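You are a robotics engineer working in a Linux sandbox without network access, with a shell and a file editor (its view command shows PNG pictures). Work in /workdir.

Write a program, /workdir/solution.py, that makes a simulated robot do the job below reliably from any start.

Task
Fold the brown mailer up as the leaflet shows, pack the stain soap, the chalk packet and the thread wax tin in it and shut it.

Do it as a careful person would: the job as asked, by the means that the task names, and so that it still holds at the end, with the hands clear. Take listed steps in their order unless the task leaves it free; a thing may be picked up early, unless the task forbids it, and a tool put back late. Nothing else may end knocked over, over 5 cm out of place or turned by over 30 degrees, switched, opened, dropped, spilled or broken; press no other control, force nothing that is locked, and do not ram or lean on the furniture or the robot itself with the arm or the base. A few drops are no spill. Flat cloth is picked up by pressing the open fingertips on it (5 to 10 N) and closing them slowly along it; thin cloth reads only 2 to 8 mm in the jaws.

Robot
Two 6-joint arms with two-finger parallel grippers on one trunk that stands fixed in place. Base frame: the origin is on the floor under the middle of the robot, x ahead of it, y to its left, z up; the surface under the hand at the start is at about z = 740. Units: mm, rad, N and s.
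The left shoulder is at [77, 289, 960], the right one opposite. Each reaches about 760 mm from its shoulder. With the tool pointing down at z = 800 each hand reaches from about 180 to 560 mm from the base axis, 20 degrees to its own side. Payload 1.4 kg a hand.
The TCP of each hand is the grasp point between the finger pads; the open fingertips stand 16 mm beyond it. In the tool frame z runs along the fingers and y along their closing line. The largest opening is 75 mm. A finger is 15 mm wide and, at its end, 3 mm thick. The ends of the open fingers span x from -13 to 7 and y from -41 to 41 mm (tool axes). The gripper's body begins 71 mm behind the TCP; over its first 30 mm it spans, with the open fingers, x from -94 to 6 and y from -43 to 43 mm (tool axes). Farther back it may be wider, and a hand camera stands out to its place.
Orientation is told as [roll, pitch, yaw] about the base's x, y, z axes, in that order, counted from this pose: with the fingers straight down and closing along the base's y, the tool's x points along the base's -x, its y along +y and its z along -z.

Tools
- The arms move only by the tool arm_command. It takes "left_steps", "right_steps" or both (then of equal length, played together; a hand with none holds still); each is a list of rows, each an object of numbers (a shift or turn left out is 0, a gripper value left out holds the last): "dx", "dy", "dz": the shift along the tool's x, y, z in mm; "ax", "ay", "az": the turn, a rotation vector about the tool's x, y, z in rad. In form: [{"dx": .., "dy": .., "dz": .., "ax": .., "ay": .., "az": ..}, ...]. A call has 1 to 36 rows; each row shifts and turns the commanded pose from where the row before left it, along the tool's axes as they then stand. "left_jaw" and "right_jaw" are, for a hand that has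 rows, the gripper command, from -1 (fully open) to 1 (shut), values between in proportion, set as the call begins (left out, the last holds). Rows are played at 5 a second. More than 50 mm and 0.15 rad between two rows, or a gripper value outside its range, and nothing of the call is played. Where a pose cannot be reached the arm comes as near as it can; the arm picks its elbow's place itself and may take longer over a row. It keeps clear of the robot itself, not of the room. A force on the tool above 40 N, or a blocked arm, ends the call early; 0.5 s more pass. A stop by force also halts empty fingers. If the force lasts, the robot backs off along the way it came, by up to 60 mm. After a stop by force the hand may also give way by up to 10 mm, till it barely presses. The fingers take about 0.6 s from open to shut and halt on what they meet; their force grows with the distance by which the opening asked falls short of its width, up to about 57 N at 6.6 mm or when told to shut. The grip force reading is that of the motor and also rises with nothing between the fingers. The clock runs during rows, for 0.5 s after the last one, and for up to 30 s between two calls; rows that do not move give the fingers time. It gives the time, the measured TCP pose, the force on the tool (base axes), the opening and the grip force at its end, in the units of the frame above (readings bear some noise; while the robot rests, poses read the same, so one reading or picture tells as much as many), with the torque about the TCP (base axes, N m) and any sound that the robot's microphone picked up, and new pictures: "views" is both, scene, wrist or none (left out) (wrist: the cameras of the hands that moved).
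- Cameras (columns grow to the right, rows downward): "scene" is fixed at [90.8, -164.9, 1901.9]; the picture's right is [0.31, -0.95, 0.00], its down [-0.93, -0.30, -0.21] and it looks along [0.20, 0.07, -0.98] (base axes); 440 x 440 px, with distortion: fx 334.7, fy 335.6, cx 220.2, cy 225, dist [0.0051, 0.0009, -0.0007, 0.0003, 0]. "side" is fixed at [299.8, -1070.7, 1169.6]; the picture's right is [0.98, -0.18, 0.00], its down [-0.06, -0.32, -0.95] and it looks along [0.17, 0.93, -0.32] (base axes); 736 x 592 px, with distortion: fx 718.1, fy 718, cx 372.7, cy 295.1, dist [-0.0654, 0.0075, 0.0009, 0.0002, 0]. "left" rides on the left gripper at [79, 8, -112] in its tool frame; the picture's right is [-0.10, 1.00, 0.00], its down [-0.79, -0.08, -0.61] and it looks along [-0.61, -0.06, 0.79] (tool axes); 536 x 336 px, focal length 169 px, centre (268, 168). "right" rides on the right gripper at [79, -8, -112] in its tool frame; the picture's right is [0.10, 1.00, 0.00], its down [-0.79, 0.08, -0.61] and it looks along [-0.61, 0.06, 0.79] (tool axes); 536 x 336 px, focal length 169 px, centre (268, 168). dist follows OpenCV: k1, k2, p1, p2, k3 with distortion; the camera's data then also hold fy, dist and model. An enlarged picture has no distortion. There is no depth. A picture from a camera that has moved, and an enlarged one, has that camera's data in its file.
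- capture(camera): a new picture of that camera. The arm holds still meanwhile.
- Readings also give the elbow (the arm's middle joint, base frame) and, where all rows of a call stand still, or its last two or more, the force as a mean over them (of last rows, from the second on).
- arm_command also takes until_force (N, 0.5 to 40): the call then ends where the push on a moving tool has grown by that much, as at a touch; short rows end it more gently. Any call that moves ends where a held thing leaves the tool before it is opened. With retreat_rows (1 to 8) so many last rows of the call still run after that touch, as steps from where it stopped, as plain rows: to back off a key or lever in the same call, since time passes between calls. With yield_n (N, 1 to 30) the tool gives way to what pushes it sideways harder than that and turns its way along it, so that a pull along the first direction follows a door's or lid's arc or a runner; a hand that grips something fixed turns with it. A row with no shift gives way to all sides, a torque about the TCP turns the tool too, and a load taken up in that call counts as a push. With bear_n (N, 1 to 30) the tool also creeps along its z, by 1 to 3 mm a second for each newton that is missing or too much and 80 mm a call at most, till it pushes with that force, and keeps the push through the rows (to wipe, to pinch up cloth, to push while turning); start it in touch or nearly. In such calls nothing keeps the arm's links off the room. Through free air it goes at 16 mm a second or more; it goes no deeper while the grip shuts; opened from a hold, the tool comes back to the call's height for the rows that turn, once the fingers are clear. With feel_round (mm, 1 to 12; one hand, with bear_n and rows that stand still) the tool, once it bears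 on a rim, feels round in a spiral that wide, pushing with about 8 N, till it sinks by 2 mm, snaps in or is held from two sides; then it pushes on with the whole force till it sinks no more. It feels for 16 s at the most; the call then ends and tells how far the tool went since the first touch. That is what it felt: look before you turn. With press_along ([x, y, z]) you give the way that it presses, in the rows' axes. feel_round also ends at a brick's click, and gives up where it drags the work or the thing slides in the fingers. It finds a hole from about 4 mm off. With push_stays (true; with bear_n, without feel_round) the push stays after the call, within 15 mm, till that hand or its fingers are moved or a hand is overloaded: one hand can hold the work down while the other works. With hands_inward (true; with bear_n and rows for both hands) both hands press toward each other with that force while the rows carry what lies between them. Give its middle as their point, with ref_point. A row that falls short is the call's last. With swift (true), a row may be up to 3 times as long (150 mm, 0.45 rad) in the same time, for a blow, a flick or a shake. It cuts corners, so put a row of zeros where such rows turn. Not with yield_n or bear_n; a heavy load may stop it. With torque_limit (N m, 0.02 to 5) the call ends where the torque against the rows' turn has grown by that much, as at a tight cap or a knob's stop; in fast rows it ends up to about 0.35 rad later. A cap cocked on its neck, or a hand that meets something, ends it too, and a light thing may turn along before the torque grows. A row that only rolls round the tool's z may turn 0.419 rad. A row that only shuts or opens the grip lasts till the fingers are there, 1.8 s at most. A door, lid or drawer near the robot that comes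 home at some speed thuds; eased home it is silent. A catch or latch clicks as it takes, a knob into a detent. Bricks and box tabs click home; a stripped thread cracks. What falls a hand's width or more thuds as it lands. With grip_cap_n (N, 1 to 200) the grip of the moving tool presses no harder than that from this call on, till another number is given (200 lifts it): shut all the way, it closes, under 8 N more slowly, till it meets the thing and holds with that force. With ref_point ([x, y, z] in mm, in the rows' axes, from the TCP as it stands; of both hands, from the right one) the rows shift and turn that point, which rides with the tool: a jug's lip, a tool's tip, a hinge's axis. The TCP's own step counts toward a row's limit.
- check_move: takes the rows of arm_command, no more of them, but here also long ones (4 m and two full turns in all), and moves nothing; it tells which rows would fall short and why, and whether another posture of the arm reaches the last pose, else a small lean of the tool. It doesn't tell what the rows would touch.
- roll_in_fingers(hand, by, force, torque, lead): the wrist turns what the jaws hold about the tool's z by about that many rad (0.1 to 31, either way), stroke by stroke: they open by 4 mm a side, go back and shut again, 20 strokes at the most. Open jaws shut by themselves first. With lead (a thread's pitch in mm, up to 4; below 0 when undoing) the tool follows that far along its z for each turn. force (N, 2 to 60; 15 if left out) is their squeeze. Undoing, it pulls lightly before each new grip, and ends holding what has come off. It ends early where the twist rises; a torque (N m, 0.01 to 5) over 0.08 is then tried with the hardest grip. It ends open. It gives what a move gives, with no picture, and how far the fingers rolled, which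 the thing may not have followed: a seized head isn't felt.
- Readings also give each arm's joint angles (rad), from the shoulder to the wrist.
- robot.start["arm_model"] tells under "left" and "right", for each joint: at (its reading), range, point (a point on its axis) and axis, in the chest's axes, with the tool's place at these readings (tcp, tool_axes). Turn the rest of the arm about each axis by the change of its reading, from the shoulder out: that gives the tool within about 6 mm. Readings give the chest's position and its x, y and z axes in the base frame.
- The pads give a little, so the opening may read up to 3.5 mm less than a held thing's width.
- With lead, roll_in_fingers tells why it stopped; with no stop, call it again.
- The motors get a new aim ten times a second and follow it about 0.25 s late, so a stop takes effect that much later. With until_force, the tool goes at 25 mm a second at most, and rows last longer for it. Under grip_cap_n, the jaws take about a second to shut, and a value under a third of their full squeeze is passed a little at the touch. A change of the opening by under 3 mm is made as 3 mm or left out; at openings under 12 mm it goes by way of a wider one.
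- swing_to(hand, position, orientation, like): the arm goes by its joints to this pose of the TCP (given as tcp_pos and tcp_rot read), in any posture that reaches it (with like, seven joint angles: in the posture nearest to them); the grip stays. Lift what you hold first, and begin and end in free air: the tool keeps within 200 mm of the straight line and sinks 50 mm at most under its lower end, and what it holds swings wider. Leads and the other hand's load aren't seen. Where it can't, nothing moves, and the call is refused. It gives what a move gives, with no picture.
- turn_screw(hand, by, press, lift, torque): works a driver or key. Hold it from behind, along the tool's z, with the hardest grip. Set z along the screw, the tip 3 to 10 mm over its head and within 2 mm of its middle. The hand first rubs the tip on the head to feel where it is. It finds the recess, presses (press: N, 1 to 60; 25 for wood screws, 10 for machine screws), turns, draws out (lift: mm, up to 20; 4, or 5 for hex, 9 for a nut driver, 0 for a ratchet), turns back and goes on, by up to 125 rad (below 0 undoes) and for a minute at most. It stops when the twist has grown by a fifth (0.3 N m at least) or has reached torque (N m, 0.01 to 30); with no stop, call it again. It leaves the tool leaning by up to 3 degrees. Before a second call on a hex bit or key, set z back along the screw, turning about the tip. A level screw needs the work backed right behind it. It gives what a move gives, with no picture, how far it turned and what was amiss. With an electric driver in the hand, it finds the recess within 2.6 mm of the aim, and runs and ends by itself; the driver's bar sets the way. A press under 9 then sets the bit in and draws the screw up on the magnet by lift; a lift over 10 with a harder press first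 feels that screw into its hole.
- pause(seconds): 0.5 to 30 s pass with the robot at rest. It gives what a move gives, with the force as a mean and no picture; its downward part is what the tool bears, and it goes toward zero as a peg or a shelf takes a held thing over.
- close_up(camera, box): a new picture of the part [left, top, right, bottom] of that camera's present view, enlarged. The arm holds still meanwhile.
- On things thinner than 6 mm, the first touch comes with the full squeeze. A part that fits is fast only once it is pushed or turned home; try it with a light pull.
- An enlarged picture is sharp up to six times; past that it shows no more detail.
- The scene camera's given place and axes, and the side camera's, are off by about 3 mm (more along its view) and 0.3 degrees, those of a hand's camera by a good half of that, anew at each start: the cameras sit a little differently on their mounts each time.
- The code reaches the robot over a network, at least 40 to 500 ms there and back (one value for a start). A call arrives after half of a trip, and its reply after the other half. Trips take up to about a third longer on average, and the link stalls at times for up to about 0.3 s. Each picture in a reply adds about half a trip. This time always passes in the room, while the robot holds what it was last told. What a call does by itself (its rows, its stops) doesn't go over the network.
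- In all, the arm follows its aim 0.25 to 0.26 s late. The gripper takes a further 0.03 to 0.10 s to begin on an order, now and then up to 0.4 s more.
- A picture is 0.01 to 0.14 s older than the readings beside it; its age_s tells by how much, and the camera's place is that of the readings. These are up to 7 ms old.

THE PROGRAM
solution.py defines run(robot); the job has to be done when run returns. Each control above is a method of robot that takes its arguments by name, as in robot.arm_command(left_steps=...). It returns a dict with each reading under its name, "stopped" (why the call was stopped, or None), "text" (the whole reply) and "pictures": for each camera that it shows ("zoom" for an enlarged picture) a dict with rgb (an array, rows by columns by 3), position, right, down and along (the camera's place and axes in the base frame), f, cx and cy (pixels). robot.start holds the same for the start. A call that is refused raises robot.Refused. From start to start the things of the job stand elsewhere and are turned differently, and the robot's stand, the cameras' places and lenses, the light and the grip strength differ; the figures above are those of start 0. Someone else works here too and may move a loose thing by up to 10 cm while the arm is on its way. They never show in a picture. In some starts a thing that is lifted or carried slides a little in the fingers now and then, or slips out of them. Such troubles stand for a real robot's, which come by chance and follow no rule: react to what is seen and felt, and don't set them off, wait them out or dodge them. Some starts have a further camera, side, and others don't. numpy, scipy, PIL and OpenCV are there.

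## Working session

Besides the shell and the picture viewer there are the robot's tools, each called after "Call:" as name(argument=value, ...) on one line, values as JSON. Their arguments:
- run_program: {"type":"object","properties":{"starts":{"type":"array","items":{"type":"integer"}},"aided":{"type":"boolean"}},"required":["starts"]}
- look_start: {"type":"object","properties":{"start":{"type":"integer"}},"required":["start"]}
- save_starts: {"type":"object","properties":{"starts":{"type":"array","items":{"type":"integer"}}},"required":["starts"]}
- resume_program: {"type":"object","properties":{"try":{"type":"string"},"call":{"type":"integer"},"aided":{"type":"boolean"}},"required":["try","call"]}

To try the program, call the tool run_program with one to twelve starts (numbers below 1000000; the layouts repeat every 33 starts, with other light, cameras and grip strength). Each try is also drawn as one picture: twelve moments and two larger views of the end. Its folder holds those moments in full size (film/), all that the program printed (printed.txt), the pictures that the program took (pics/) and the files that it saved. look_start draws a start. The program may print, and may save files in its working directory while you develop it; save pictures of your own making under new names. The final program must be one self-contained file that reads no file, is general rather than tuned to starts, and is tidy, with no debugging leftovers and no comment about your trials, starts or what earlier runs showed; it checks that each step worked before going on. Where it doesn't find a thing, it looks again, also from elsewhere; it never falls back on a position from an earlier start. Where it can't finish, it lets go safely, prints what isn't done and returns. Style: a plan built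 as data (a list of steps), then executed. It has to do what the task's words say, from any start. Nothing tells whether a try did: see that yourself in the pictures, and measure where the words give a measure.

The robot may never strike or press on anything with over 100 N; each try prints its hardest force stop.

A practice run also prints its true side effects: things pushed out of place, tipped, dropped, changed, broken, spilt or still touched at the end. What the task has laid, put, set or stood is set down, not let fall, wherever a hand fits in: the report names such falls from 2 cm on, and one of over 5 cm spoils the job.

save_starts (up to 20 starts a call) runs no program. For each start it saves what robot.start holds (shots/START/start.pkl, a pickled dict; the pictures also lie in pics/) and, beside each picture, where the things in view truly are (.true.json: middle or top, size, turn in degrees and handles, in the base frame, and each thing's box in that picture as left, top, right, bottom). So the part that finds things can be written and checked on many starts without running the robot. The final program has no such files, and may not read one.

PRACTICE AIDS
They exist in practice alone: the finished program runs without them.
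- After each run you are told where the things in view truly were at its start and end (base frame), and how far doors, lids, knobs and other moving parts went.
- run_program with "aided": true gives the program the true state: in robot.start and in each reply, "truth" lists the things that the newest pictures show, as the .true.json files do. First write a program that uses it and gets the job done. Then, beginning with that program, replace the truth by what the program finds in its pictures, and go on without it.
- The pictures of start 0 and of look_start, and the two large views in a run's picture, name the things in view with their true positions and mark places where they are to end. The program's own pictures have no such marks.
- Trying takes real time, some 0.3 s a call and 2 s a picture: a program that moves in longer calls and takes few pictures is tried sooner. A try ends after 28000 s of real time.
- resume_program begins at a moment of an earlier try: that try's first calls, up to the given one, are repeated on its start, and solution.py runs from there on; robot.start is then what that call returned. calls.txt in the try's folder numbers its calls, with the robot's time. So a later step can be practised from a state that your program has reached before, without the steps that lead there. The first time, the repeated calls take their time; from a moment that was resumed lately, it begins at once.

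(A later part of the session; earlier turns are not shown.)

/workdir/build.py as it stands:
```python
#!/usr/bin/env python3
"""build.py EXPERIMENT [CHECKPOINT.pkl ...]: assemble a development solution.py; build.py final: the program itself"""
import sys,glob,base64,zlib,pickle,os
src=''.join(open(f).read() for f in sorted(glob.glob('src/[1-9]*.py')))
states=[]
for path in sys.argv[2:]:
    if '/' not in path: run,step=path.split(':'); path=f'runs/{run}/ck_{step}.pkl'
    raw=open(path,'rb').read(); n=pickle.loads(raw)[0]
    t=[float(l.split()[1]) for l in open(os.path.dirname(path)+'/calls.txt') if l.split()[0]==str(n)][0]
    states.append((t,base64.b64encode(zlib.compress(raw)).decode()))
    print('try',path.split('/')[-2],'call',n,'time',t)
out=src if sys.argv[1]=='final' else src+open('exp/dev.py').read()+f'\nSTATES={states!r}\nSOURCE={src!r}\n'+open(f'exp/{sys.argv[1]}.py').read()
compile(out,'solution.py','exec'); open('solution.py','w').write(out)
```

```bash
cd /workdir && cat src/60_items.py src/80_plan.py src/90_run.py
```

```text
# ---- handling the things

GRASP_HEIGHT = 7
SEARCH_SIGHTS = [WATCH, ASIDE, (330, 330, 980, 0, 15, 0), (300, 130, 1000, -30, 15, -30), (300, 260, 960, -90, 0, 0),
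                 (270, 340, 960, 100, 0, 0), (270, 500, 960, 100, 0, 0), (480, 380, 1000, 0, 25, 0)]


def spot_item(work, item):
    """Where a thing lies; if that is not known, look for it with all cameras, and with the hands moved about."""
    for sight, camera in product(SEARCH_SIGHTS, CAMERAS):
        if not work.places.get(item):
            work.park(sight)
            work.places[item] = work.table.search(work.body.view(camera), item)
    if not work.places[item]:
        raise Failed(f"the {item.name} is not to be seen")
    return work.places[item]


def glance(work, hand, item, near, hidden=0):
    """Look for a thing near a pose through a hand's camera; so many mm of it may be hidden."""
    work.places[item] = find_item(work.body.view(hand), item, near.p[:2] - 160, near.p[:2] + 160, 16 + hidden)
    return work.places[item]


def neighbours(work, item):
    return [(i, pose) for i, pose in work.places.items() if pose and i != item]


def hand_for(pose):
    return "left" if pose.p[1] > 0 else "right"


def hover(grasp):
    return Waypoint(grasp.shifted(45 * Z - 55 * grasp.r[:, 2]))


def plan_grasp(work, item, pose, packing):
    """The grasp across a thing's width: at its packing lean, or at any lean and a little askew. None if there is none."""
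    if packing and pose.p[0] < 270:
        return None
    hand = hand_for(pose)
    arm, outward = work.arms[hand], azimuth(from_shoulder(hand, pose.p))
    if item.length == item.width:
        choices = [(abs(off) / 3, outward + off, 0) for off in (0, 30, -30, 60, -60)]
    else:
        quarters = (0, 90, 180, 270) if item.length < 60 else (0, 180)
        choices = [(abs(wrap(pose.yaw + quarter - outward)) / 10 + abs(skew), pose.yaw + quarter + skew, skew)
                   for quarter, skew in product(quarters, (0,) if packing else (0, 10, -10, 18, -18))]
    leans = [item.lean] if packing else [item.lean, -15, 0, 10, 20, 30, 41]
    for _, yaw, _, lean in sorted((cost + abs(lean - item.lean) / 8, yaw, skew, lean)
                                  for (cost, yaw, skew), lean in product(choices, leans)):
        grasp = Pose(pose.p + GRASP_HEIGHT * Z, facing(yaw, lean, yaw))
        fingers = grasp([(x, y, 0) for x in (-12, 6) for y in (-44, 44)])
        if all(gap_to(i, p, fingers).min() > 3 for i, p in neighbours(work, item)) \
                and min(arm.slack(grasp), arm.slack(hover(grasp).pose)) > 8:
            return grasp
    return None


def pick(work, item, packing):
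    """Take a thing after a last look through the hand's camera.

    Returns the hand and its pose in the thing's frame, or None if the thing does not lie as it was thought to.
    """
    hand, planned = hand_for(work.places[item]), plan_grasp(work, item, work.places[item], packing)
    work.park(hands=[other(hand)])
    work.body.travel({hand: [hover(planned)]}, jaws={hand: 75}, rest=6)
    pose = glance(work, hand, item, planned)
    grasp = pose and plan_grasp(work, item, pose, packing)
    if not grasp or np.linalg.norm(planned.twist_to(grasp) / np.repeat((25, 0.6), 3)) > 1:
        return None
    work.places[item] = None
    work.body.follow(hand, [Waypoint(grasp.shifted(up * Z - back * grasp.r[:, 2]))
                            for up, back in ((35, 20), (28, 5), (18, 0), (8, 0), (0, 0))])
    work.body.grip(hand, 0, rest=6, grip_cap_n=25)
    work.laden.add(hand)
    check_held(work, hand, item)
    return hand, Pose(GRASP_HEIGHT * Z, turn(Z, 90 - azimuth(grasp.r[:, 1])) @ grasp.r)


def check_held(work, hand, item):
    if not item.width - 6 < work.arms[hand].width < item.width + 20:
        work.laden.discard(hand)
        raise Failed(f"the {item.name} is not between the fingers")


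def carry(work, hand, item, waypoints, step=25):
    """Take a held thing from waypoint to waypoint, giving the robot's beam a berth."""
    arm = work.arms[hand]
    for waypoint in waypoints:
        way = [next((p for p in (pose.shifted(x * X) for x in range(0, 91, 10)) if arm.slack(p) > 6), pose)
               for pose in between(arm.goal, [waypoint.pose], 50, 0.2)[:-1]]
        work.body.move({hand: [*map(Waypoint, way), waypoint]}, step)
        check_held(work, hand, item)


def drag(work, item, swept):
    """With the fingertips on its top, draw a thing that is too far off or too near for a grasp to where it can be taken."""
    pose = work.places[item]
    hand = hand_for(pose)
    out = from_shoulder(hand, pose.p)
    pull, r = X, facing(0, np.interp(pose.p[0], (160, 190), (-24, -14)), 0)
    if np.linalg.norm(out) > 400:
        pull = -vec(*unit(out), 0)
        r = turn(np.cross(Z, pull), np.clip((np.linalg.norm(out) - 408) / 5, 20, 58)) @ facing(azimuth(out) - 90 * side(hand))
    start, way = pose.p + item.height * Z + 8 * pull, pose.p + np.outer(range(0, 121, 20), pull)
    for neighbour in [i for i, p in neighbours(work, item) if gap_to(i, p, way).min() < 55]:
        set_aside(work, neighbour, np.r_[swept, way + 25 * np.cross(pull, Z), way - 25 * np.cross(pull, Z)])
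    work.places[item] = None
    work.park(hands=[other(hand)])
    work.body.travel({hand: [hover(Pose(start, r))]}, jaws={hand: 75}, rest=6)
    seen = glance(work, hand, item, pose)
    if seen and np.linalg.norm(seen.p - pose.p) < 25:
        start, work.places[item] = start + seen.p - pose.p, None
        work.body.follow(hand, [Waypoint(Pose(start + up * Z - back * r[:, 2], r)) for up, back in ((20, 20), (12, 5), (6, 0))],
                         jaws={hand: 0})
        work.body.move({hand: [Waypoint(Pose(start, r), -5 * Z), Waypoint(Pose(start + 120 * pull, r), 3 * pull - 5 * Z)]}, 8)
        work.withdraw(hand, 60)


def swept_points(work):
    """Points of the table that the mailer will pass over or stand on."""
    first, second = raising_place(work.table), working_place(work.table)
    poses = plan_slide(work.table, work.box, first)[::2] + slide_path(first, second, second.yaw - first.yaw)[::2]
    fingers = [first([(40, -160, 0), (-10, 350, 0)]), second([(-300, -10, 0), (300, -10, 0)])]
    return np.concatenate(fingers + [pose(np.r_[BLANK_RIM[0][::5], PRESS_SPOTS[::4]]) for pose in poses + [first, second]])


def waiting_place(work, item, hand, grip, swept):
    """A free place for a thing, where the hand that holds it can put it down and later take it for packing."""
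    spots = np.array([(x, -side(hand) * y, TABLE) for x, y in product(range(290, 620, 15), range(290, 560, 15))])
    gaps = [np.linalg.norm(spots[:, None] - swept, axis=-1).min(1) - 75, work.table.room(spots) - 130,
            work.table.inset(spots) - 50, spots[:, 0] - work.table.low[0] - 85]
    gaps += [np.linalg.norm(spots - pose.p, axis=1) - 105 for _, pose in neighbours(work, item)]
    merit = np.minimum(np.min(gaps, 0), 15) - np.abs(np.linalg.norm(from_shoulder(hand, spots), axis=1) - 350) / 30 \
        - np.linalg.norm(spots - work.arms[hand].goal.p, axis=1) / 60
    for spot, askew in product(spots[np.argsort(-merit)[:60]], (0, 35, 60)):
        pose = on_table(*spot[:2], azimuth(from_shoulder(hand, spot)) + askew * side(hand))
        if work.arms[hand].slack((pose * grip).shifted((-15, 0, 28))) > 10 and plan_grasp(work, item, pose.shifted(-15 * X), True):
            return pose
    raise Failed(f"there is no free place for the {item.name}")


def set_aside(work, item, swept):
    """See to it that a thing lies clear of the swept points, where it can be taken for packing."""
    gap = 35
    for _ in range(7):
        pose = spot_item(work, item)
        if gap_to(item, pose, swept).min() > gap and plan_grasp(work, item, pose, True):
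            return
        if plan_grasp(work, item, pose, False) is None:
            drag(work, item, swept)
        elif taken := pick(work, item, False):
            hand, grip = taken
            place = waiting_place(work, item, hand, grip, swept)
            down, held = Waypoint(place * grip), work.arms[hand].goal
            carry(work, hand, item, [Waypoint(held.shifted(24 * Z - 8 * held.r[:, 2])), down.shifted(28 * Z)])
            carry(work, hand, item, [down.shifted(6 * Z), Waypoint(down.pose, -3 * Z)], 6)
            work.withdraw(hand, 70, 75)
            work.laden.clear()
            glance(work, hand, item, place)
            gap = 10
    raise Failed(f"the {item.name} does not get to a free place")


def clear_table(work):
    places = {item: spot_item(work, item) for item in ITEMS}
    swept = swept_points(work)
    for item in sorted(ITEMS, key=lambda i: np.linalg.norm(from_shoulder(hand_for(places[i]), places[i].p))):
        set_aside(work, item, swept)
    work.look()


def packed(work, item):
    return (np.abs(work.box.inverse()(spot_item(work, item).p)[:2]) < (85, 50)).all()


def pack(work, item):
    """Set a thing on the mailer's floor; next to a side wall it goes down on its inner edge first."""
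    if packed(work, item):
        return
    for _ in range(4):
        set_aside(work, item, work.box(cuboid((-100, -60, 0), (100, 60, 0))))
        if taken := pick(work, item, True):
            break
    else:
        raise Failed(f"the {item.name} is not where a hand can take it")
    hand, grip = taken
    s, held = side(hand), work.arms[hand].goal
    flat = Pose((*item.spot, CARD), turn(Z, 90))
    down = Waypoint(work.box * hinge(flat.p + np.sign(item.roll) * item.width / 2 * X, Y, item.roll) * flat * grip)
    low, beside = (Waypoint(work.box * Pose(spot, flat.r) * grip) for spot in ((225 * s, -5, 32), (215 * s, -45, 95)))
    above = Waypoint(work.box * Pose((item.spot[0], min(item.spot[1], -15), 95), flat.r) * grip)
    carry(work, hand, item, [Waypoint(held.shifted(28 * Z)), low, beside, above, down.shifted(80 * Z)])
    work.body.follow(hand, [down.shifted(h * Z) for h in (65, 50, 36, 26, 14, 5)])
    check_held(work, hand, item)
    work.body.move({hand: [Waypoint(down.pose, -3 * Z)]}, 3, rest=1)
    work.body.move({hand: [down]})
    work.body.grip(hand, work.arms[hand].width + 11, grip_cap_n=200)
    work.laden.clear()
    work.body.move({hand: [down.shifted(25 * Z), down.shifted(90 * Z)]}, 15)
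    work.body.grip(hand, 75)
    glance(work, hand, item, down.pose, 22)
    work.body.move({hand: [above, beside]}, 15)
    work.look()
    if not packed(work, item):
        raise Failed(f"the {item.name} is not in the mailer")


def clear_lane(work):
    """With the fingertips on their tops, draw packed things back from where the tuck is to go down inside the front wall."""
    for _ in range(6):
        work.look("lid")
        lane = work.box([(x, -51, 0) for x in range(-85, 86, 5)])
        seen = [(item, find_item(view, item, work.box.p[:2] - 130, work.box.p[:2] + 130, 30))
                for item, view in product(ITEMS, work.views)]
        close = [(item, pose) for item, pose in seen if pose and gap_to(item, pose, lane).min() < 0]
        if not close:
            return
        item, pose = close[0]
        top = vec(*np.clip(work.box.inverse()(pose.p)[:2], (-65, -30), (65, 0)), CARD + item.height)
        hand = "right" if top[0] > 0 else "left"
        r = leaning(hand, 0, 15)
        work.hold_side(other(hand), -45)
        work.body.travel({hand: [work.tip((170 * side(hand), -50, 150), r), work.tip(top + (0, -15, 90), r)]}, jaws={hand: 0})
        work.body.follow(hand, [work.tip(top + height * Z, r) for height in (60, 40, 24, 12)])
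        work.body.move({hand: [work.tip(top, r), work.tip(top, r, force=-3 * Z)]}, 3)
        work.body.follow(hand, [work.tip(top + back * Y, r, force=2 * Y - 3 * Z) for back in (4, 8, 12)], 3)
        for h in (hand, other(hand)):
            work.withdraw(h)
    print("A packed thing may still lie in the tuck's way.")


# ---------------------------------------------------------------- the plan
# `angles` are the ranges in which creases must be seen after a step; `ready` sees to the mailer's place before it.

Step = namedtuple("Step", "name action arguments angles ready", defaults=((), {}, None))
FLAT, RAISED, UPRIGHT, BENT, SQUARE, SHUT = (-5, 8), (42, 102), (77, 102), (70, 120), (85, 103), (88.5, 103)
EARS = {h: {f"{h} back ear": EAR_IN, f"{h} front ear": EAR_IN} for h in HANDS}
ROLLED = {h: {f"{h} outer": SQUARE, f"{h} top": BENT, f"{h} inner": BENT, **EARS[h]} for h in HANDS}

PLAN = [
    Step("find the blank", survey),
    *[Step(f"calibrate the {h} arm", calibrate, (h, SIGHTS)) for h in HANDS],
    Step("clear the table round the blank", clear_table),
    Step("slide the blank within reach", slide_blank),
    *[Step(f"refine the {h} arm's calibration", calibrate, (h, CLOSE_SIGHTS), {}, place_askew) for h in HANDS],
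    Step("crease the back wall", crease_back, (), {"floor": RAISED, "back": RAISED, "front": (-5, 70)}, place_askew),
    Step("crease the front wall", crease_front, (), {"floor": FLAT, "front": RAISED}),
    Step("fold the front wall up", fold_front, (), {"front": UPRIGHT}, place_askew),
    Step("fold the back wall up", fold_back, (), {"back": UPRIGHT, "lid": (-30, 45)}, place_askew),
    *[Step(f"fold the {h} ears in", fold_ears, (h,), EARS[h], place_square) for h in ("right", "left")],
    *[Step(f"roll the {h} side wall in", roll_side, (h,), ROLLED[h], place_square) for h in ("right", "left")],
    *[Step(f"pack the {item.name}", pack, (item,), {}, place_square) for item in ITEMS],
    Step("make way for the tuck", clear_lane, (), {}, place_square),
    *[Step(f"fold the {h} wing", fold_wing, (h,), {f"{h} wing": SQUARE}, place_square) for h in ("right", "left")],
    Step("fold the tuck and shut the lid", shut_lid, ("right",), {"lid": SHUT, "tuck": BENT}, place_square),
]


def amiss(work, step):
    """Look at the mailer; what is not as the step asks."""
    work.look(*step.angles)
    faults = [f"the {name} stands at {work.shape[name]:.0f} degrees" for name, (low, high) in step.angles.items()
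              if not low <= work.shape[name] <= high]
    return faults + [f"the {h} tabs are not home" for h in HANDS if f"{h} inner" in step.angles and h not in work.latched]


def attempt(work, step):
    """Carry out one step and check it. Returns whether it was done.

    After a trouble the step is begun anew; after several it is enough that the mailer looks as the step asks.
    """
    for again in range(6):
        try:
            if again and work.table and not amiss(work, step) and step.angles and again > 2:
                return True
            if step.ready:
                step.ready(work)
            step.action(work, *step.arguments)
            if step.angles and (faults := amiss(work, step)):
                raise Failed(" and ".join(faults))
            return True
        except (Failed, work.body.robot.Refused) as trouble:
            print(f"Trouble at '{step.name}': {trouble}.")
            work.let_go()
    return False


def run(robot):
    work = Work(robot)
    for index, step in enumerate(PLAN):
        if not attempt(work, step):
            print("Not done:", "; ".join(step.name for step in PLAN[index:]))
            return
    print("The mailer is folded, packed and shut.")
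```

```bash
cd /workdir && cat src/70_fold.py
```

```text
# ---- folding. A crease keeps about six tenths of the angle that it is bent to, so each is bent well beyond its aim.

def crease_back(work):
    """Hold the back wall down and tip the floor up. On this long lever a fingertip's friction is enough to start it."""
    body, hand, x, finger, first = work.body, "right", 42, vec(0, -28, 0), work.shape["back"]

    def steep(floor):
        return pointing(0, 7 - floor / 4, -X)

    def edge(floor, across, inward, off=0):
        angles = {"floor": floor, "front": min(floor / 3, 5)}
        return work.against("front", (x, -131 - off, 0), angles, steep(floor), finger, across, inward)

    def face(floor, across=0, inward=0, depth=24):
        lean, = along(floor, [(20, 30), (100, 55)])
        bend = np.radians(min(floor + lean - 85, 0))
        spot = (x, depth * np.cos(bend) - 130.5, depth * np.sin(bend))
        return work.against("front", spot, {"floor": floor, "front": min(floor / 3, 6)}, pointing(0, lean, -X), finger, across, inward)

    work.hold("left", (-20, 88), pointing(25, -38, -X), 15)
    body.travel({hand: [face(first, depth=-20).shifted(70 * Z)]}, jaws={hand: 56})
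    if first < 6 and work.catch(hand, (x, -130.5), Y, steep(0), finger):
        body.move({hand: [edge(0, -4, 7), edge(1, 0, 7), edge(4, 0.7, 7), edge(12, 1.4, 6.5), edge(30, 1.6, 6)]}, 8)
        body.move({hand: [edge(30, 0, 1), edge(15, 0, 0, 5), edge(3, 0, 0, 15)]}, 12)
    body.move({hand: [face(first - 2, depth=depth).shifted(3.5 * Z) for depth in (-20, 0, 24)] + [face(first + 7, 0.5, 2)]}, 6)
    body.move({hand: [face(a, 1.6, 0.5) for a in spaced(first + 10, 108, 7)]}, 7)
    body.robot.pause(seconds=15)
    body.move({hand: [face(a) for a in range(102, 41, -6)] + [face(42, depth=-30).shifted(20 * Z)]})
    work.shape.update(floor=58, back=58)
    work.withdraw("left")


def crease_front(work):
    """Pinch the front wall in the air and turn it upright, so that the table bends the floor towards it."""
    if work.shape["floor"] + work.shape["front"] < 35:
        crease_back(work)
        work.look()
    body, hand, floor, first = work.body, "right", work.shape["floor"], work.shape["front"]

    def pinch(floor, front, back=0, force=0):
        r = turn(X, 90 - floor - front) @ pointing(32, 0, -X)
        return work.tip(work.panel("front", {"floor": floor, "front": front})((48, -104, 1.5)) - back * r[:, 2], r, force=-force * Z)

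    body.travel({hand: [pinch(floor, first, 80)]}, jaws={hand: 60})
    body.follow(hand, [pinch(floor, first, back) for back in (45, 15, 0)], 15)
    work.pinch(hand, "front wall")
    body.move({hand: [pinch(floor * (1 - t), first + (85 - first) * t, force=7 * t) for t in spaced(0, 1, 0.1)]
               + [pinch(0, 104, force=7)]}, 10)
    body.robot.pause(seconds=5)
    body.move({hand: [pinch(0, 60, force=2)]}, 10)
    work.shape.update(floor=0, front=58)
    work.withdraw(hand, 70, 50)


def fold_front(work):
    """Bend the raised front wall far over."""
    body, hand, finger, first = work.body, "right", vec(0, -20, 0), work.shape["front"]

    def face(angle, across=0, inward=0, off=0):
        r = pointing(-8, np.interp(angle, (45, 85), (40, 25)), -X)
        return work.against("front", (42, -116, -off), {"front": angle}, r, finger, across, inward)

    start = face(first, off=14)
    work.hold("left", (-12, 16), pointing(14, -25, -X), 18)
    body.travel({hand: [start.shifted(-70 * start.pose.r[:, 2])]}, jaws={hand: 40})
    body.follow(hand, [start, face(first, off=4)] + [face(a, min(4.3, (a - first) / 8), 1.5) for a in spaced(first + 8, 148, 10)], 8)
    body.robot.pause(seconds=15)
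    body.move({hand: [face(a) for a in range(140, 59, -10)]}, 10)
    work.shape["front"] = 83
    for h in (hand, "left"):
        work.withdraw(h)


def fold_back(work):
    """Bend the raised back wall far over. The fingertips begin on the lid and slide down to the wall, so as not to bend the lid."""
    body, hand, first, lid = work.body, "left", work.shape["back"], work.shape["lid"]

    def face(back, across=0, inward=0, off=2, height=36):
        r = pointing(*along(back + lid, [(60, 46, -56), (150, 24, -22)]), -X)
        angles = {"back": back, "lid": lid + max(height, 0) * across / 18}
        return work.against("lid" if height > 0 else "back", (20, 130 + height, -off), angles, r, across=across, inward=inward)

    work.hold("right", (218, 0), pointing(0, 40, -Y), 15)
    body.travel({hand: [work.tip((-160, 320, 190), pointing(40, -20, -X)), work.tip((-10, 250, 110), pointing(50, -48, -X))]},
                jaws={hand: 0})
    body.move({hand: [face(first - 10, off=25, height=45), face(first - 5, off=8)]}, 30)
    body.move({hand: [face(a, np.interp(a - first, (0, 40), (0.5, 2.7)), 1) for a in spaced(first, 110, 10)]}, 10)
    body.follow(hand, [face(a, across, 1.5, height=height) for a, across, height in
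                       ((118, 2.8, 24), (127, 3.2, 12), (135, 3.8, 2), (142, 4.4, -4), (147, 5, -5))])
    body.robot.pause(seconds=15)
    body.move({hand: [face(a, height=np.interp(a, (100, 150), (36, -5))) for a in range(140, 69, -10)]
               + [face(70, off=30, height=40), work.tip((-30, 230, 140), pointing(45, -38, -X))]}, 20)
    work.shape["back"] = 85
    body.travel({hand: [work.tip((-200, 260, 200), pointing(25, -5, -X))]})
    work.withdraw("right")


def shift_mailer(work, goal):
    """Take the mailer by its front wall and slide it to a place, unless it stands there."""
    if close_to(work.box, goal, 25, 8):
        return
    body, path, first = work.body, slide_path(work.box, goal, wrap(goal.yaw - work.box.yaw)), work.shape["front"]
    for front, lean, hand in product((np.clip(87, first, first + 15), first, first + 18), (12, 25, 38, 0, -15), HANDS):
        s = side(hand)
        spot = work.panel("front", {"front": (first + front) / 2})((45 * s, -100, 1.5))
        grip = Pose(spot, turn(X, 90 - front) @ pointing(lean, 0, -X))
        over = grip * Pose(-90 * Z)
        gate = natural(hand, work.box((205 * s, -20, 215)))
        way_in = [gate] * int(work.where(hand)[1] > -40) + [work.box * over]
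        way_out = goal * Pose((170 * s, -85, 150), grip.r)
        if min(map(work.arms[hand].slack, way_in + [box * grip for box in path[::3]] + [goal * over, way_out])) > 5:
            break
    else:
        raise Failed("the mailer's front wall is out of reach")
    work.park(ASIDE, [other(hand)])
    body.travel({hand: map(Waypoint, way_in)}, jaws={hand: 50})
    body.follow(hand, [Waypoint(work.box * grip * Pose(-back * Z)) for back in (45, 15, 0)], 15)
    work.pinch(hand, "front wall", rest=5, grip_cap_n=25)
    body.move({hand: [Waypoint(box * grip, -2 * Z) for box in path]}, 12)
    work.box = goal
    work.withdraw(hand, 70, 44)
    body.move({hand: [Waypoint(way_out)]})
    work.look()
    if not close_to(work.box, goal, 22, 6):
        raise Failed("the mailer has not come to its place")


def place_askew(work):
    goal = raising_place(work.table)
    if work.shape["front"] > RAISED[0]:
        shift_mailer(work, goal)
    elif work.shape["floor"] < FLAT[1] and not close_to(work.box, goal, 25, 8):
        slide_blank(work)


def place_square(work):
    if not work.latched or work.shape["lid"] < 20:
        shift_mailer(work, working_place(work.table))


EAR_IN = (79, 104)
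# an ear's angle, and the hand's lean and camera for it
EAR_HANDS = {"back": [(-6, -48, -2, -80), (35, -48, 15, -105), (80, -46, 32, -130), (145, -45, 40, -150)],
             "front": [(-6, -28, 24, -160), (35, -30, 22, -165), (80, -35, 12, -160), (145, -42, 2, -168)]}


def fold_ear(work, hand, wall):
    """Sweep an ear in, pushing low down so that its wall is not tipped."""
    body, s, name = work.body, side(hand), f"{hand} {wall} ear"
    spot = (144 * s, 75.5) if wall == "back" else (147 * s, -75.5)

    def face(angle, across=0, off=6):
        return work.against(name, (*spot, -off), {name: angle}, leaning(hand, *along(angle, EAR_HANDS[wall])), across=across)

    first = work.shape[name]
    start = face(first, off=20)
    body.move({hand: [start.shifted(work.box.r @ (50 * s, 0, 25))]}, 40, jaws={hand: 0})
    body.follow(hand, [start, face(first, off=13), face(first, 0.3)]
                + [face(a, np.interp(a, (40, 110), (1.2, 1.6))) for a in spaced(first + 12, 150, 10.5)])
    body.robot.pause(seconds=6)
    end = face(75, off=22)
    body.move({hand: [face(a) for a in range(150, 79, -10)] + [end, end.shifted(-50 * end.pose.r[:, 2])]}, 15)
    work.shape[name] = 89


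def fold_ears(work, hand):
    s, holder = side(hand), other(hand)
    gates = {"back": work.tip((260 * s, -20, 120), leaning(hand, -40, 0)),
             "front": work.tip((200 * s, -90, 120), leaning(hand, -25, 22, -150))}
    walls = [wall for wall in gates if work.shape[f"{hand} {wall} ear"] < EAR_IN[0]]
    if not walls:
        return
    if holder in work.latched:
        work.pinch_front(holder, 19)
    else:
        work.hold(holder, (-155 * s, -10), leaning(hand, 31, 7, -60))
    for wall in walls:
        work.body.travel({hand: [gates[wall]]}, jaws={hand: 0})
        fold_ear(work, hand, wall)
    work.body.travel({hand: [work.tip((260 * s, -20, 140), leaning(hand, -31, 7, -120))]})
    work.withdraw(holder, opening=44 * (holder in work.latched))


def stand_back_wall(work, hand):
    """Stand the back wall upright by pressing one of its ears down. Returns the way out again."""
    body, s, slant, first = work.body, side(hand), leaning(hand, -22, 28, -170), work.shape["back"]

    def ear(back, force=0, above=0):
        return work.tip(work.panel(f"{hand} back ear", {"back": back})((141 * s, 121 + above, 1.5)), slant, force=-force * Z)

    gate = work.tip((190 * s, -20, 130), slant)
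    body.travel({hand: [gate, ear(first, above=35)]}, jaws={hand: 0})
    body.follow(hand, [ear(first, above=20), ear(first, above=10)])
    body.move({hand: [ear(first)] + [ear(92, force) for force in range(1, 15)]}, 1.5, rest=1)
    work.shape["back"] = 87
    return {hand: [ear(90), ear(90, above=25), gate]}


def curl_flap(work, hand):
    """Lift a side flap by its edge, get the fingertips under it and raise it till it arches over the ears."""
    body, s = work.body, side(hand)
    finger, steep, low = vec(0, -20 * s, 0), leaning(hand, -10, 3), leaning(hand, -38, 5)

    def flap(outer, curl):
        return {f"{hand} outer": outer, f"{hand} top": curl / 2, f"{hand} inner": curl / 2}

    def edge(outer, curl, across, inward, off=0):
        return work.against(f"{hand} inner", (s * (246 + off), -8, 0), flap(outer, curl), steep, finger, across, inward)

    def face(outer, curl, opening):
        x, y, *lean = along(outer + curl, [(30, 234, -10, -38, 7), (60, 229, -10, -36, 15), (130, 222, 12, -42, 42)])
        return work.against(f"{hand} inner", (x * s, y, outer / 10 - 12), flap(outer, curl), leaning(hand, *lean),
                            (0, s * opening / 2, 0), 1.4)

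    body.travel({hand: [work.tip((270 * s, -8, 70), steep, finger)]}, jaws={hand: 40})
    if work.panel(f"{hand} inner")((246 * s, 0, 0))[2] < 15 and work.catch(hand, (246 * s, -8), -s * X, steep, finger):
        body.move({hand: [edge(0, 0, -4, 8), edge(0, 0, -1, 8)]})
        body.move({hand: [edge(*row) for row in ((1, 2, 0.5, 7), (3, 6, 1, 7), (6, 12, 1.3, 6.5), (9, 22, 1.5, 6),
                                                 (11, 35, 1.5, 5.5), (12, 50, 1.5, 5))]}, 4)
        body.move({hand: [edge(12, 50, 0, 1.5), edge(7, 36, 0, 0.5, 3), edge(3, 22, 0, 0, 10), edge(0, 15, 0, 0, 25)]}, 10)
    body.move({hand: [work.tip((275 * s, -10, 17), low)]}, 15, jaws={hand: 0})
    body.follow(hand, [work.tip((255 * s, -10, 9), low), work.tip((238 * s, -10, 9), low, force=-s * X)])
    for row in ((8, 22, 0), (18, 28, 0), (30, 33, 15), (45, 36, 32), (60, 38, 48), (75, 40, 60)):
        body.follow(hand, [face(*row)], jaws={hand: row[2]})


# the inner fingertip's place, the opening, the hand's lean and its push while it rolls a flap down
ROLL = [(77, 108, 60, -48, 1), (66, 105, 60, -43, 2), (59, 98, 60, -34, 3), (55, 88, 59, -27, 4), (54, 74, 57, -21, 4.5),
        (57, 59, 52, -16, 4.5), (63, 46, 45, -10, 3.5), (64, 34, 44, -4, 2), (66, 27, 41, -2, 2)]


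def roll_side(work, hand):
    """Curl a side flap over the ears, squeeze it shut low down and press its tabs home with the palm.

    The tabs go home only while the back wall stands between about 85 and 91 degrees. Till one side is latched, the other
    hand therefore takes that wall slowly through this range while the palm presses.
    """
    body, s, arm, helper = work.body, side(hand), work.arms[hand], other(hand)

    def astride(x, z, opening, lean=0, force=0):
        return work.tip((s * x, 15, z), leaning(hand, lean, 43), (0, s * opening / 2, 0), -force * Z)

    def palm(force):
        return work.tip((100 * s, -47, 76), leaning(hand, 0, 43), (6, 0, -87), -force * Z)

    def squeeze():
        body.move({hand: [astride(78, 27, 28)]}, jaws={hand: 28}, rest=2)
        body.move({hand: [astride(94, 23, 9)]}, 6, jaws={hand: 0}, rest=5)
        if not 6 < arm.width < 12:
            raise Failed(f"the {hand} side wall does not fold shut")
        body.move({hand: [Waypoint(arm.pose(), -4 * Z)]}, 3, rest=1)

    def press(opening):
        body.grip(hand, opening, rest=5)
        body.move({hand: [palm(6), palm(19)]}, 6, rest=8)

    def seat_tabs(opening):
        press(opening)
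        way_out = None if body.clicks or work.latched else stand_back_wall(work, helper)
        if not body.clicks:
            body.move({hand: [palm(2)]})
            squeeze()
            press(opening)
        body.move({hand: [palm(2)]})
        if way_out:
            body.move(way_out)

    if hand in work.latched:
        return
    raised = work.shape[f"{hand} outer"] > 30
    if not raised:
        fold_ears(work, hand)
    if not work.latched:
        body.move(stand_back_wall(work, helper))
    work.pinch_front(helper, 19)
    if raised:
        body.travel({hand: [astride(220, 150, 60, -45), astride(200, 88, 60, -56)]}, jaws={hand: 60})
        body.follow(hand, [astride(x, z, 60, -56) for x, z in ((178, 86), (156, 87), (136, 91), (116, 97), (96, 103))])
    else:
        curl_flap(work, hand)
    work.shape.update({f"{hand} outer": 50, f"{hand} top": 30, f"{hand} inner": 45})
    body.clicks = 0
    for row in ROLL:
        body.follow(hand, [astride(*row)], jaws={hand: row[2]})
        if np.linalg.norm(arm.pose().p - arm.goal.p) > 24:
            raise Failed(f"the {hand} side flap has jammed between the fingers")
    body.move({helper: [work.on_front(helper, 87, 9)]})
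    try:
        squeeze()
        work.withdraw(helper, 60, 44)
        for opening in (9.6, 10.2, 9.2, 10.6, 9.8):
            seat_tabs(opening)
            if body.clicks:
                break
    finally:
        if body.clicks:
            work.latched.add(hand)
    if hand not in work.latched:
        work.pinch_front(helper, 12)
        for row in ROLL[::-1]:
            body.move({hand: [astride(*row[:4])]}, 10, jaws={hand: row[2]})
        body.move({hand: [astride(150, 130, 60, -45)]}, 10)
        raise Failed(f"the {hand} side wall's tabs have not clicked home")
    body.move({hand: [palm(20)]}, jaws={hand: 14}, rest=12)
    work.withdraw(hand, 80, 44)


def hold_lid(work, hand, lid):
    """Pinch the lid across the tuck's crease, set it at an angle and press the mailer on the table by it."""
    body, s, first = work.body, side(hand), work.shape["lid"]

    def at(angle, back=0, force=0):
        pose = work.panel("lid", {"lid": angle})
        r = turn(X, max(angle, 2)) @ leaning(hand, -42, 0, 0)
        return work.tip(pose((s * (45 + back), 240 + back, 1.5)), r, force=-force * Z)

    away = at(lid, 70).shifted(work.box.r @ (60 * s, -20, 0))
    body.travel({hand: [away, at(first, 68)]}, jaws={hand: 75})
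    body.follow(hand, [at(first, back) for back in (55, 25, 0)], 15)
    body.move({hand: [at(lid)]}, 4, jaws={hand: 0})
    work.pinch(hand, "lid")
    body.move({hand: [at(lid, force=8)]})
    return {hand: [at(lid - 5, 68), away]}


def fold_wing(work, hand):
    """Sweep a wing in with shut fingertips, then pinch it against the lid."""
    body, s, name, lid = work.body, side(hand), f"{hand} wing", 6

    def face(angle, opening=0, force=0, off=2):
        r = pointing(-55 * s, np.interp(angle, (0, 60, 130), (6, 4, -2)), Z)
        finger = (0, -np.sign(r[1, 1]) * opening / 2, 0)
        return work.against(name, (136 * s, 202.6, -off), {name: angle, "lid": lid}, r, finger, force)

    first, gate = work.shape[name], work.tip((230 * s, 0, 170), pointing(-45 * s, 5, Z))
    start = face(first, off=22)
    way_out = hold_lid(work, other(hand), lid)
    body.travel({hand: [gate, start.shifted(work.box.r @ (50 * s, 0, 10))]}, jaws={hand: 0})
    body.follow(hand, [start, face(first, off=10), face(first, 0, 1)] + [face(a, 0, 2.5) for a in spaced(first, 75, 15)[1:]])
    for opening in (20, 40, 58):
        body.move({hand: [face(75, opening, 2.5)]}, jaws={hand: opening})
    for angle, opening in ((90, 56), (105, 50), (120, 42), (135, 35), (150, 27)):
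        body.follow(hand, [face(angle, opening, 2.5 * np.sin(np.radians(angle)))], jaws={hand: opening})
    body.move({hand: [face(166, 12, off=0)]}, jaws={hand: 12}, rest=5)
    for angle, opening in ((150, 30), (130, 44), (105, 58)):
        body.move({hand: [face(angle, opening, off=4)]}, jaws={hand: opening})
    end = face(85, 58, off=10)
    body.move({hand: [end, end.shifted(work.box.r @ (70 * s, -10, 20))]})
    work.shape.update({name: 92, "lid": 2})
    body.travel({hand: [gate]})
    body.move({other(hand): [Waypoint(work.arms[other(hand)].goal)]})
    body.grip(other(hand), 60)
    body.move(way_out)


def fold_tuck(work, hand):
    """Pinch the tuck from above and turn it to a right angle."""
    body, first = work.body, work.shape["lid"]

    def pinch(lid, tuck, height=30, torque=0):
        pose = work.panel("tuck", {"lid": lid, "tuck": tuck})
        way = work.tip(pose((45 * side(hand), 250 + height, 1.5)), pose.r @ turn(X, -90) @ leaning(hand, -15, 0, 0))
        return Waypoint(way.pose, torque=work.box.r @ X * torque)

    astride = [pinch(first, 30, height).shifted(work.box.r @ (0, 12, 5)) for height in (100, 80, 55, 32)]
    body.travel({hand: astride[:1]})
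    body.follow(hand, astride[1:])
    body.move({hand: [pinch(first, 30)]}, jaws={hand: 0})
    work.pinch(hand, "tuck")
    body.move({hand: [pinch(np.interp(t, (30, 100), (first, -20)), t, torque=250) for t in range(40, 101, 10)]})
    body.move({hand: [pinch(np.interp(t, (50, 100), (first, -20)), t) for t in range(100, 49, -10)]})
    body.grip(hand, 40)
    body.move({hand: [pinch(first, 50, 60), pinch(first, 50, 95)]})
    work.shape.update(lid=max(first, -2), tuck=42)


# the lid's and the tuck's angles on the tuck's way inside the front wall
TUCK_IN = [(2, 50), (5, 62), (9, 74), (14, 84), (20, 92), (26, 99),
           (28, 100), (34, 105), (40, 110), (47, 114), (54, 117), (59, 117), (64, 116), (68, 113)]


def shut_lid(work, hand):
    """Bring the lid down by its tuck, steer the tuck inside the front wall with a finger each side of its crease, and press."""
    body, depth = work.body, 39
    work.hold_side(other(hand))
    body.travel({hand: [work.tip((200 * side(hand), -10, 250), leaning(hand, -20, 35, -60))]}, jaws={hand: 70})
    if work.shape["tuck"] < 30:
        fold_tuck(work, hand)
    first, bent = work.shape["lid"], work.shape["tuck"] + 6

    def push(lid, tuck, force=True, depth=depth, off=1, lean=None):
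        pose = work.panel("tuck", {"lid": lid, "tuck": tuck})
        across, bend = force * np.interp(tuck, (50, 100), (0, 240)) / depth, np.radians(tuck)
        down = (force * np.interp(lid - first, (-8, 30), (30, 210)) - across * (depth + 119 * np.cos(bend))) / (119 * np.sin(bend))
        return work.tip(pose((0, 250 + depth, -off)), leaning(hand, -15, lean or 23, 0), (0, 31 * side(hand), 0),
                        pose.r @ (0, max(down, -0.6 * across), across))

    def cage(lid, tuck):
        flap, cover = (work.panel(name, {"lid": lid, "tuck": tuck}) for name in ("tuck", "lid"))
        r = leaning(hand, -12, np.interp(lid, (26, 47, 68), (14, 22, 34)), 0)
        point, normal, closing = flap((0, 250 + depth, 0)), cover.r[:, 2], -side(hand) * r[:, 1]
        opening = (cover((0, 200, 0)) - point) @ normal / (closing @ normal)
        lever = cover.inverse()(point + opening * closing)[1] - 130.6
        force = 200 / depth * (flap.r[:, 2] - normal * 119 * np.cos(np.radians(tuck)) / lever)
        return work.tip(point, r, (0, side(hand) * opening / 2, 0), force), opening

    def top(lid, opening, lean, force):
        return work.against("lid", (0, 217, 0), {"lid": lid}, leaning(hand, -12, lean, 0), (0, -side(hand) * opening / 2, 0), force)

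    if first < 66:
        body.travel({hand: [push(first, bent, False, 80, 16 + first, 38)]}, jaws={hand: 60})
        body.follow(hand, [push(first, bent, False, *row) for row in ((60, 16, 33), (depth, 13, 26), (depth, 5))]
                    + [push(max(lid, first + lid / 8), max(tuck, bent)) for lid, tuck in TUCK_IN[:6]])
        for waypoint, opening in [cage(lid, tuck) for lid, tuck in TUCK_IN[6:] if lid > first + 3]:
            body.follow(hand, [waypoint], jaws={hand: opening})
        for row in ((69, 44, 30, 3.5), (70, 54, 22, 3.5), (71, 66, 20, 4)):
            body.move({hand: [top(*row)]}, jaws={hand: row[1]})
    else:
        body.travel({hand: [top(first, 66, 20, 0).shifted(50 * Z)]}, jaws={hand: 66})
    body.follow(hand, [top(lid, 66, 20, 4.5) for lid in (76, 81, 86, 90)])
    body.move({hand: [top(90, 66, 20, 10)]}, rest=3)
    work.shape.update(lid=90, tuck=90)
    for h in (hand, other(hand)):
        work.withdraw(h, 70)
```

```bash
cd /workdir && cp -r src old/src_129 && python3 build.py all && cat exp/all.py && python3 -m pyflakes solution.py 2>&1 | head
```

```text
def experiment(work,nxt):
    global TRACE,HOLDS
    HOLDS=True
    TRACE=lambda f,l,n: 1 if f in ('curl_flap','roll_side','squeeze','catch','press','hold_side','fold_ear') else 0
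    steps(work,nxt)
python3.13: No module named pyflakes
```

Call:
run_program(starts=[101,102,103,104,105,107,108,109,110,116,117,118], aided=true)

```text
start 101: the program ran to its end; ended at 1243 s after 682 calls; force stops 0; side effects: none; picture: runs/132_start101/film.png
truly, at the start (base frame, mm): brown mailer middle [409.0, -183.0, 741.0], turned 52.0 degrees; stain soap middle [437.0, 227.0, 749.0], turned 172.0 degrees; brown mailer inside top [406.0, -180.0, 743.0], turned 52.0 degrees; chalk packet middle [579.0, 302.0, 748.0], turned 102.0 degrees; thread wax tin middle [587.0, -401.0, 748.0], turned -72.0 degrees; brown mailer left back ear middle [256.0, -226.0, 741.0], turned to 0.0 degrees (shut 90.0, open 0.0); brown mailer back wall middle [333.0, -124.0, 741.0], turned to -0.0 degrees (shut 90.0, open 0.0); brown mailer left lid wing middle [186.0, -159.0, 741.0], turned to 0.0 degrees (shut 90.0, open 0.0); brown mailer lid middle [258.0, -66.0, 741.0], turned to -0.0 degrees (shut 90.0, open 0.0); brown mailer left outer wall middle [324.0, -292.0, 741.0], turned to 0.0 degrees (shut 90.0, open 0.0); brown mailer left wall top middle [301.0, -322.0, 741.0], turned to 0.0 degrees (shut 90.0, open 0.0); brown mailer left inner wall middle [279.0, -352.0, 741.0], turned to 0.0 degrees (shut 90.0, open 0.0); brown mailer tuck flap middle [186.0, -11.0, 741.0], turned to -0.0 degrees (shut 90.0, open 0.0); brown mailer right back ear middle [412.0, -24.0, 741.0], turned to 0.0 degrees (shut 90.0, open 0.0); brown mailer left front ear middle [406.0, -342.0, 741.0], turned to -0.0 degrees (shut 90.0, open 0.0); brown mailer right lid wing middle [330.0, 27.0, 741.0], turned to 0.0 degrees (shut 90.0, open 0.0)
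truly, at the end (base frame, mm): brown mailer middle [398.0, 1.0, 741.0], turned -90.0 degrees; stain soap middle [399.0, 60.0, 752.0], turned 178.0 degrees; brown mailer inside top [402.0, 1.0, 743.0], turned -90.0 degrees; chalk packet middle [383.0, -1.0, 751.0], turned 91.0 degrees; thread wax tin middle [430.0, -54.0, 751.0], turned -62.0 degrees; brown mailer left wall top middle [398.0, 101.0, 811.0], turned to 89.6 degrees (shut 90.0, open 0.0); brown mailer right wall top middle [398.0, -99.0, 811.0], turned to 89.7 degrees (shut 90.0, open 0.0); brown mailer left front ear middle [363.0, 101.0, 775.0], turned to 89.7 degrees (shut 90.0, open 0.0); brown mailer right front ear middle [364.0, -99.0, 775.0], turned to 89.5 degrees (shut 90.0, open 0.0); brown mailer left outer wall middle [398.0, 105.0, 776.0], turned to 89.6 degrees (shut 90.0, open 0.0); brown mailer left lid wing middle [399.0, 93.0, 782.0], turned to 90.3 degrees (shut 90.0, open 0.0); brown mailer right outer wall middle [398.0, -102.0, 776.0], turned to 89.6 degrees (shut 90.0, open 0.0); brown mailer right lid wing middle [399.0, -91.0, 782.0], turned to 90.4 degrees (shut 90.0, open 0.0); brown mailer left inner wall middle [398.0, 97.0, 777.0], turned to 89.8 degrees (shut 90.0, open 0.0); brown mailer right inner wall middle [398.0, -95.0, 777.0], turned to 89.7 degrees (shut 90.0, open 0.0); brown mailer left back ear middle [431.0, 101.0, 774.0], turned to 89.6 degrees (shut 90.0, open 0.0)
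truly, parts that move: brown mailer left back ear turns from 90 (shut) to 0 (open) degrees: 0 at the start, -20.6 to 151.1 on the way, 89.6 at the end; brown mailer back wall turns from 90 (shut) to 0 (open) degrees: -0 at the start, -0 to 145.1 on the way, 91 at the end; brown mailer left lid wing turns from 90 (shut) to 0 (open) degrees: 0 at the start, 0 to 168.4 on the way, 90.3 at the end; brown mailer lid turns from 90 (shut) to 0 (open) degrees: -0 at the start, -10.6 to 91.2 on the way, 91.2 at the end; brown mailer left outer wall turns from 90 (shut) to 0 (open) degrees: 0 at the start, -0.1 to 90.4 on the way, 89.6 at the end; brown mailer left wall top turns from 90 (shut) to 0 (open) degrees: 0 at the start, -0.1 to 98.5 on the way, 89.6 at the end; brown mailer left inner wall turns from 90 (shut) to 0 (open) degrees: 0 at the start, -0.1 to 110.1 on the way, 89.8 at the end; brown mailer tuck flap turns from 90 (shut) to 0 (open) degrees: -0 at the start, -0.2 to 121.5 on the way, 88.4 at the end

start 102: the program ran to its end; ended at 1402 s after 738 calls; force stops 0; side effects: none; picture: runs/132_start102/film.png
truly, at the start (base frame, mm): brown mailer middle [394.0, -89.0, 741.0], turned -73.0 degrees; stain soap middle [460.0, 206.0, 749.0], turned 148.0 degrees; brown mailer inside top [398.0, -87.0, 743.0], turned -73.0 degrees; chalk packet middle [447.0, 302.0, 748.0], turned -146.0 degrees; thread wax tin middle [330.0, -350.0, 748.0], turned 95.0 degrees; brown mailer left inner wall middle [333.0, 116.0, 741.0], turned to 0.0 degrees (shut 90.0, open 0.0); brown mailer left wall top middle [343.0, 80.0, 741.0], turned to 0.0 degrees (shut 90.0, open 0.0); brown mailer left outer wall middle [354.0, 44.0, 741.0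], turned to 0.0 degrees (shut 90.0, open 0.0); brown mailer left front ear middle [267.0, 7.0, 741.0], turned to -0.0 degrees (shut 90.0, open 0.0); brown mailer front wall middle [302.0, -116.0, 741.0], turned to 0.0 degrees (shut 90.0, open 0.0); brown mailer left back ear middle [448.0, 61.0, 741.0], turned to 0.0 degrees (shut 90.0, open 0.0); brown mailer right front ear middle [340.0, -238.0, 741.0], turned to -0.0 degrees (shut 90.0, open 0.0); brown mailer right outer wall middle [433.0, -221.0, 741.0], turned to 0.0 degrees (shut 90.0, open 0.0); brown mailer right wall top middle [444.0, -257.0, 741.0], turned to 0.0 degrees (shut 90.0, open 0.0); brown mailer left lid wing middle [543.0, 79.0, 741.0], turned to 0.0 degrees (shut 90.0, open 0.0); brown mailer back wall middle [486.0, -61.0, 741.0], turned to -0.0 degrees (shut 90.0, open 0.0)
truly, at the end (base frame, mm): brown mailer middle [376.0, -7.0, 741.0], turned -89.0 degrees; stain soap middle [379.0, 50.0, 752.0], turned -180.0 degrees; brown mailer inside top [380.0, -7.0, 743.0], turned -89.0 degrees; chalk packet middle [360.0, -9.0, 751.0], turned -180.0 degrees; thread wax tin middle [407.0, -60.0, 751.0], turned 165.0 degrees; brown mailer right wall top middle [377.0, -108.0, 811.0], turned to 88.8 degrees (shut 90.0, open 0.0); brown mailer left wall top middle [374.0, 93.0, 810.0], turned to 90.7 degrees (shut 90.0, open 0.0); brown mailer right front ear middle [343.0, -108.0, 775.0], turned to 89.5 degrees (shut 90.0, open 0.0); brown mailer left front ear middle [340.0, 92.0, 775.0], turned to 89.5 degrees (shut 90.0, open 0.0); brown mailer right outer wall middle [377.0, -111.0, 776.0], turned to 89.6 degrees (shut 90.0, open 0.0); brown mailer right lid wing middle [378.0, -99.0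, 782.0], turned to 90.9 degrees (shut 90.0, open 0.0); brown mailer right inner wall middle [377.0, -104.0, 777.0], turned to 90.6 degrees (shut 90.0, open 0.0); brown mailer left outer wall middle [374.0, 96.0, 776.0], turned to 89.6 degrees (shut 90.0, open 0.0); brown mailer left lid wing middle [375.0, 84.0, 782.0], turned to 91.0 degrees (shut 90.0, open 0.0); brown mailer left inner wall middle [374.0, 89.0, 776.0], turned to 88.7 degrees (shut 90.0, open 0.0); brown mailer right back ear middle [410.0, -107.0, 774.0], turned to 89.6 degrees (shut 90.0, open 0.0)
truly, parts that move: brown mailer left inner wall turns from 90 (shut) to 0 (open) degrees: 0 at the start, -0.1 to 107.9 on the way, 88.7 at the end; brown mailer left wall top turns from 90 (shut) to 0 (open) degrees: 0 at the start, 0 to 98.4 on the way, 90.7 at the end; brown mailer left outer wall turns from 90 (shut) to 0 (open) degrees: 0 at the start, -0.1 to 90.4 on the way, 89.6 at the end; brown mailer left front ear turns from 90 (shut) to 0 (open) degrees: -0 at the start, -16.2 to 153.7 on the way, 89.5 at the end; brown mailer front wall turns from 90 (shut) to 0 (open) degrees: 0 at the start, -0.8 to 142.4 on the way, 89.3 at the end; brown mailer left back ear turns from 90 (shut) to 0 (open) degrees: 0 at the start, -23.1 to 161.8 on the way, 89.6 at the end; brown mailer right front ear turns from 90 (shut) to 0 (open) degrees: -0 at the start, -16.2 to 153.4 on the way, 89.5 at the end; brown mailer right outer wall turns from 90 (shut) to 0 (open) degrees: 0 at the start, -0.1 to 90.6 on the way, 89.6 at the end
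Trouble at 'clear the table round the blank': the stain soap is not between the fingers.
Trouble at 'fold the right ears in': the right front ear stands at 72 degrees.
Trouble at 'fold the left ears in': the left front ear stands at 72 degrees.

start 103: the program ran to its end; ended at 1479 s after 736 calls; force stops 0; side effects: none; picture: runs/132_start103/film.png
truly, at the start (base frame, mm): brown mailer middle [373.0, -85.0, 741.0], turned 43.0 degrees; stain soap middle [427.0, 324.0, 749.0], turned 34.0 degrees; brown mailer inside top [370.0, -82.0, 743.0], turned 43.0 degrees; chalk packet middle [478.0, 156.0, 748.0], turned -163.0 degrees; thread wax tin middle [558.0, -440.0, 748.0], turned 34.0 degrees; brown mailer right lid wing middle [328.0, 135.0, 741.0], turned to 0.0 degrees (shut 90.0, open 0.0); brown mailer left front ear middle [345.0, -241.0, 741.0], turned to -0.0 degrees (shut 90.0, open 0.0); brown mailer left outer wall middle [272.0, -180.0, 741.0], turned to 0.0 degrees (shut 90.0, open 0.0); brown mailer right back ear middle [401.0, 71.0, 741.0], turned to 0.0 degrees (shut 90.0, open 0.0); brown mailer lid middle [242.0, 54.0, 741.0], turned to -0.0 degrees (shut 90.0, open 0.0); brown mailer front wall middle [438.0, -155.0, 741.0], turned to 0.0 degrees (shut 90.0, open 0.0); brown mailer back wall middle [307.0, -15.0, 741.0], turned to -0.0 degrees (shut 90.0, open 0.0); brown mailer left wall top middle [244.0, -206.0, 741.0], turned to 0.0 degrees (shut 90.0, open 0.0); brown mailer left inner wall middle [217.0, -231.0, 741.0], turned to 0.0 degrees (shut 90.0, open 0.0); brown mailer tuck flap middle [180.0, 120.0, 741.0], turned to -0.0 degrees (shut 90.0, open 0.0); brown mailer left back ear middle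 [215.0, -104.0, 741.0], turned to 0.0 degrees (shut 90.0, open 0.0)
truly, at the end (base frame, mm): brown mailer middle [387.0, -1.0, 741.0], turned -90.0 degrees; stain soap middle [389.0, 56.0, 752.0], turned -4.0 degrees; brown mailer inside top [391.0, -1.0, 743.0], turned -90.0 degrees; chalk packet middle [370.0, -2.0, 751.0], turned 178.0 degrees; thread wax tin middle [412.0, -56.0, 751.0], turned 52.0 degrees; brown mailer left wall top middle [387.0, 100.0, 810.0], turned to 90.5 degrees (shut 90.0, open 0.0); brown mailer right wall top middle [387.0, -101.0, 811.0], turned to 88.8 degrees (shut 90.0, open 0.0); brown mailer left front ear middle [353.0, 100.0, 775.0], turned to 89.5 degrees (shut 90.0, open 0.0); brown mailer right front ear middle [353.0, -101.0, 775.0], turned to 89.5 degrees (shut 90.0, open 0.0); brown mailer left outer wall middle [387.0, 103.0, 776.0], turned to 89.6 degrees (shut 90.0, open 0.0); brown mailer left lid wing middle [389.0, 91.0, 782.0], turned to 91.2 degrees (shut 90.0, open 0.0); brown mailer right outer wall middle [387.0, -104.0, 776.0], turned to 89.6 degrees (shut 90.0, open 0.0); brown mailer left inner wall middle [387.0, 96.0, 776.0], turned to 88.9 degrees (shut 90.0, open 0.0); brown mailer right lid wing middle [388.0, -92.0, 782.0], turned to 90.8 degrees (shut 90.0, open 0.0); brown mailer right inner wall middle [387.0, -97.0, 777.0], turned to 90.6 degrees (shut 90.0, open 0.0); brown mailer left back ear middle [421.0, 99.0, 774.0], turned to 89.6 degrees (shut 90.0, open 0.0)
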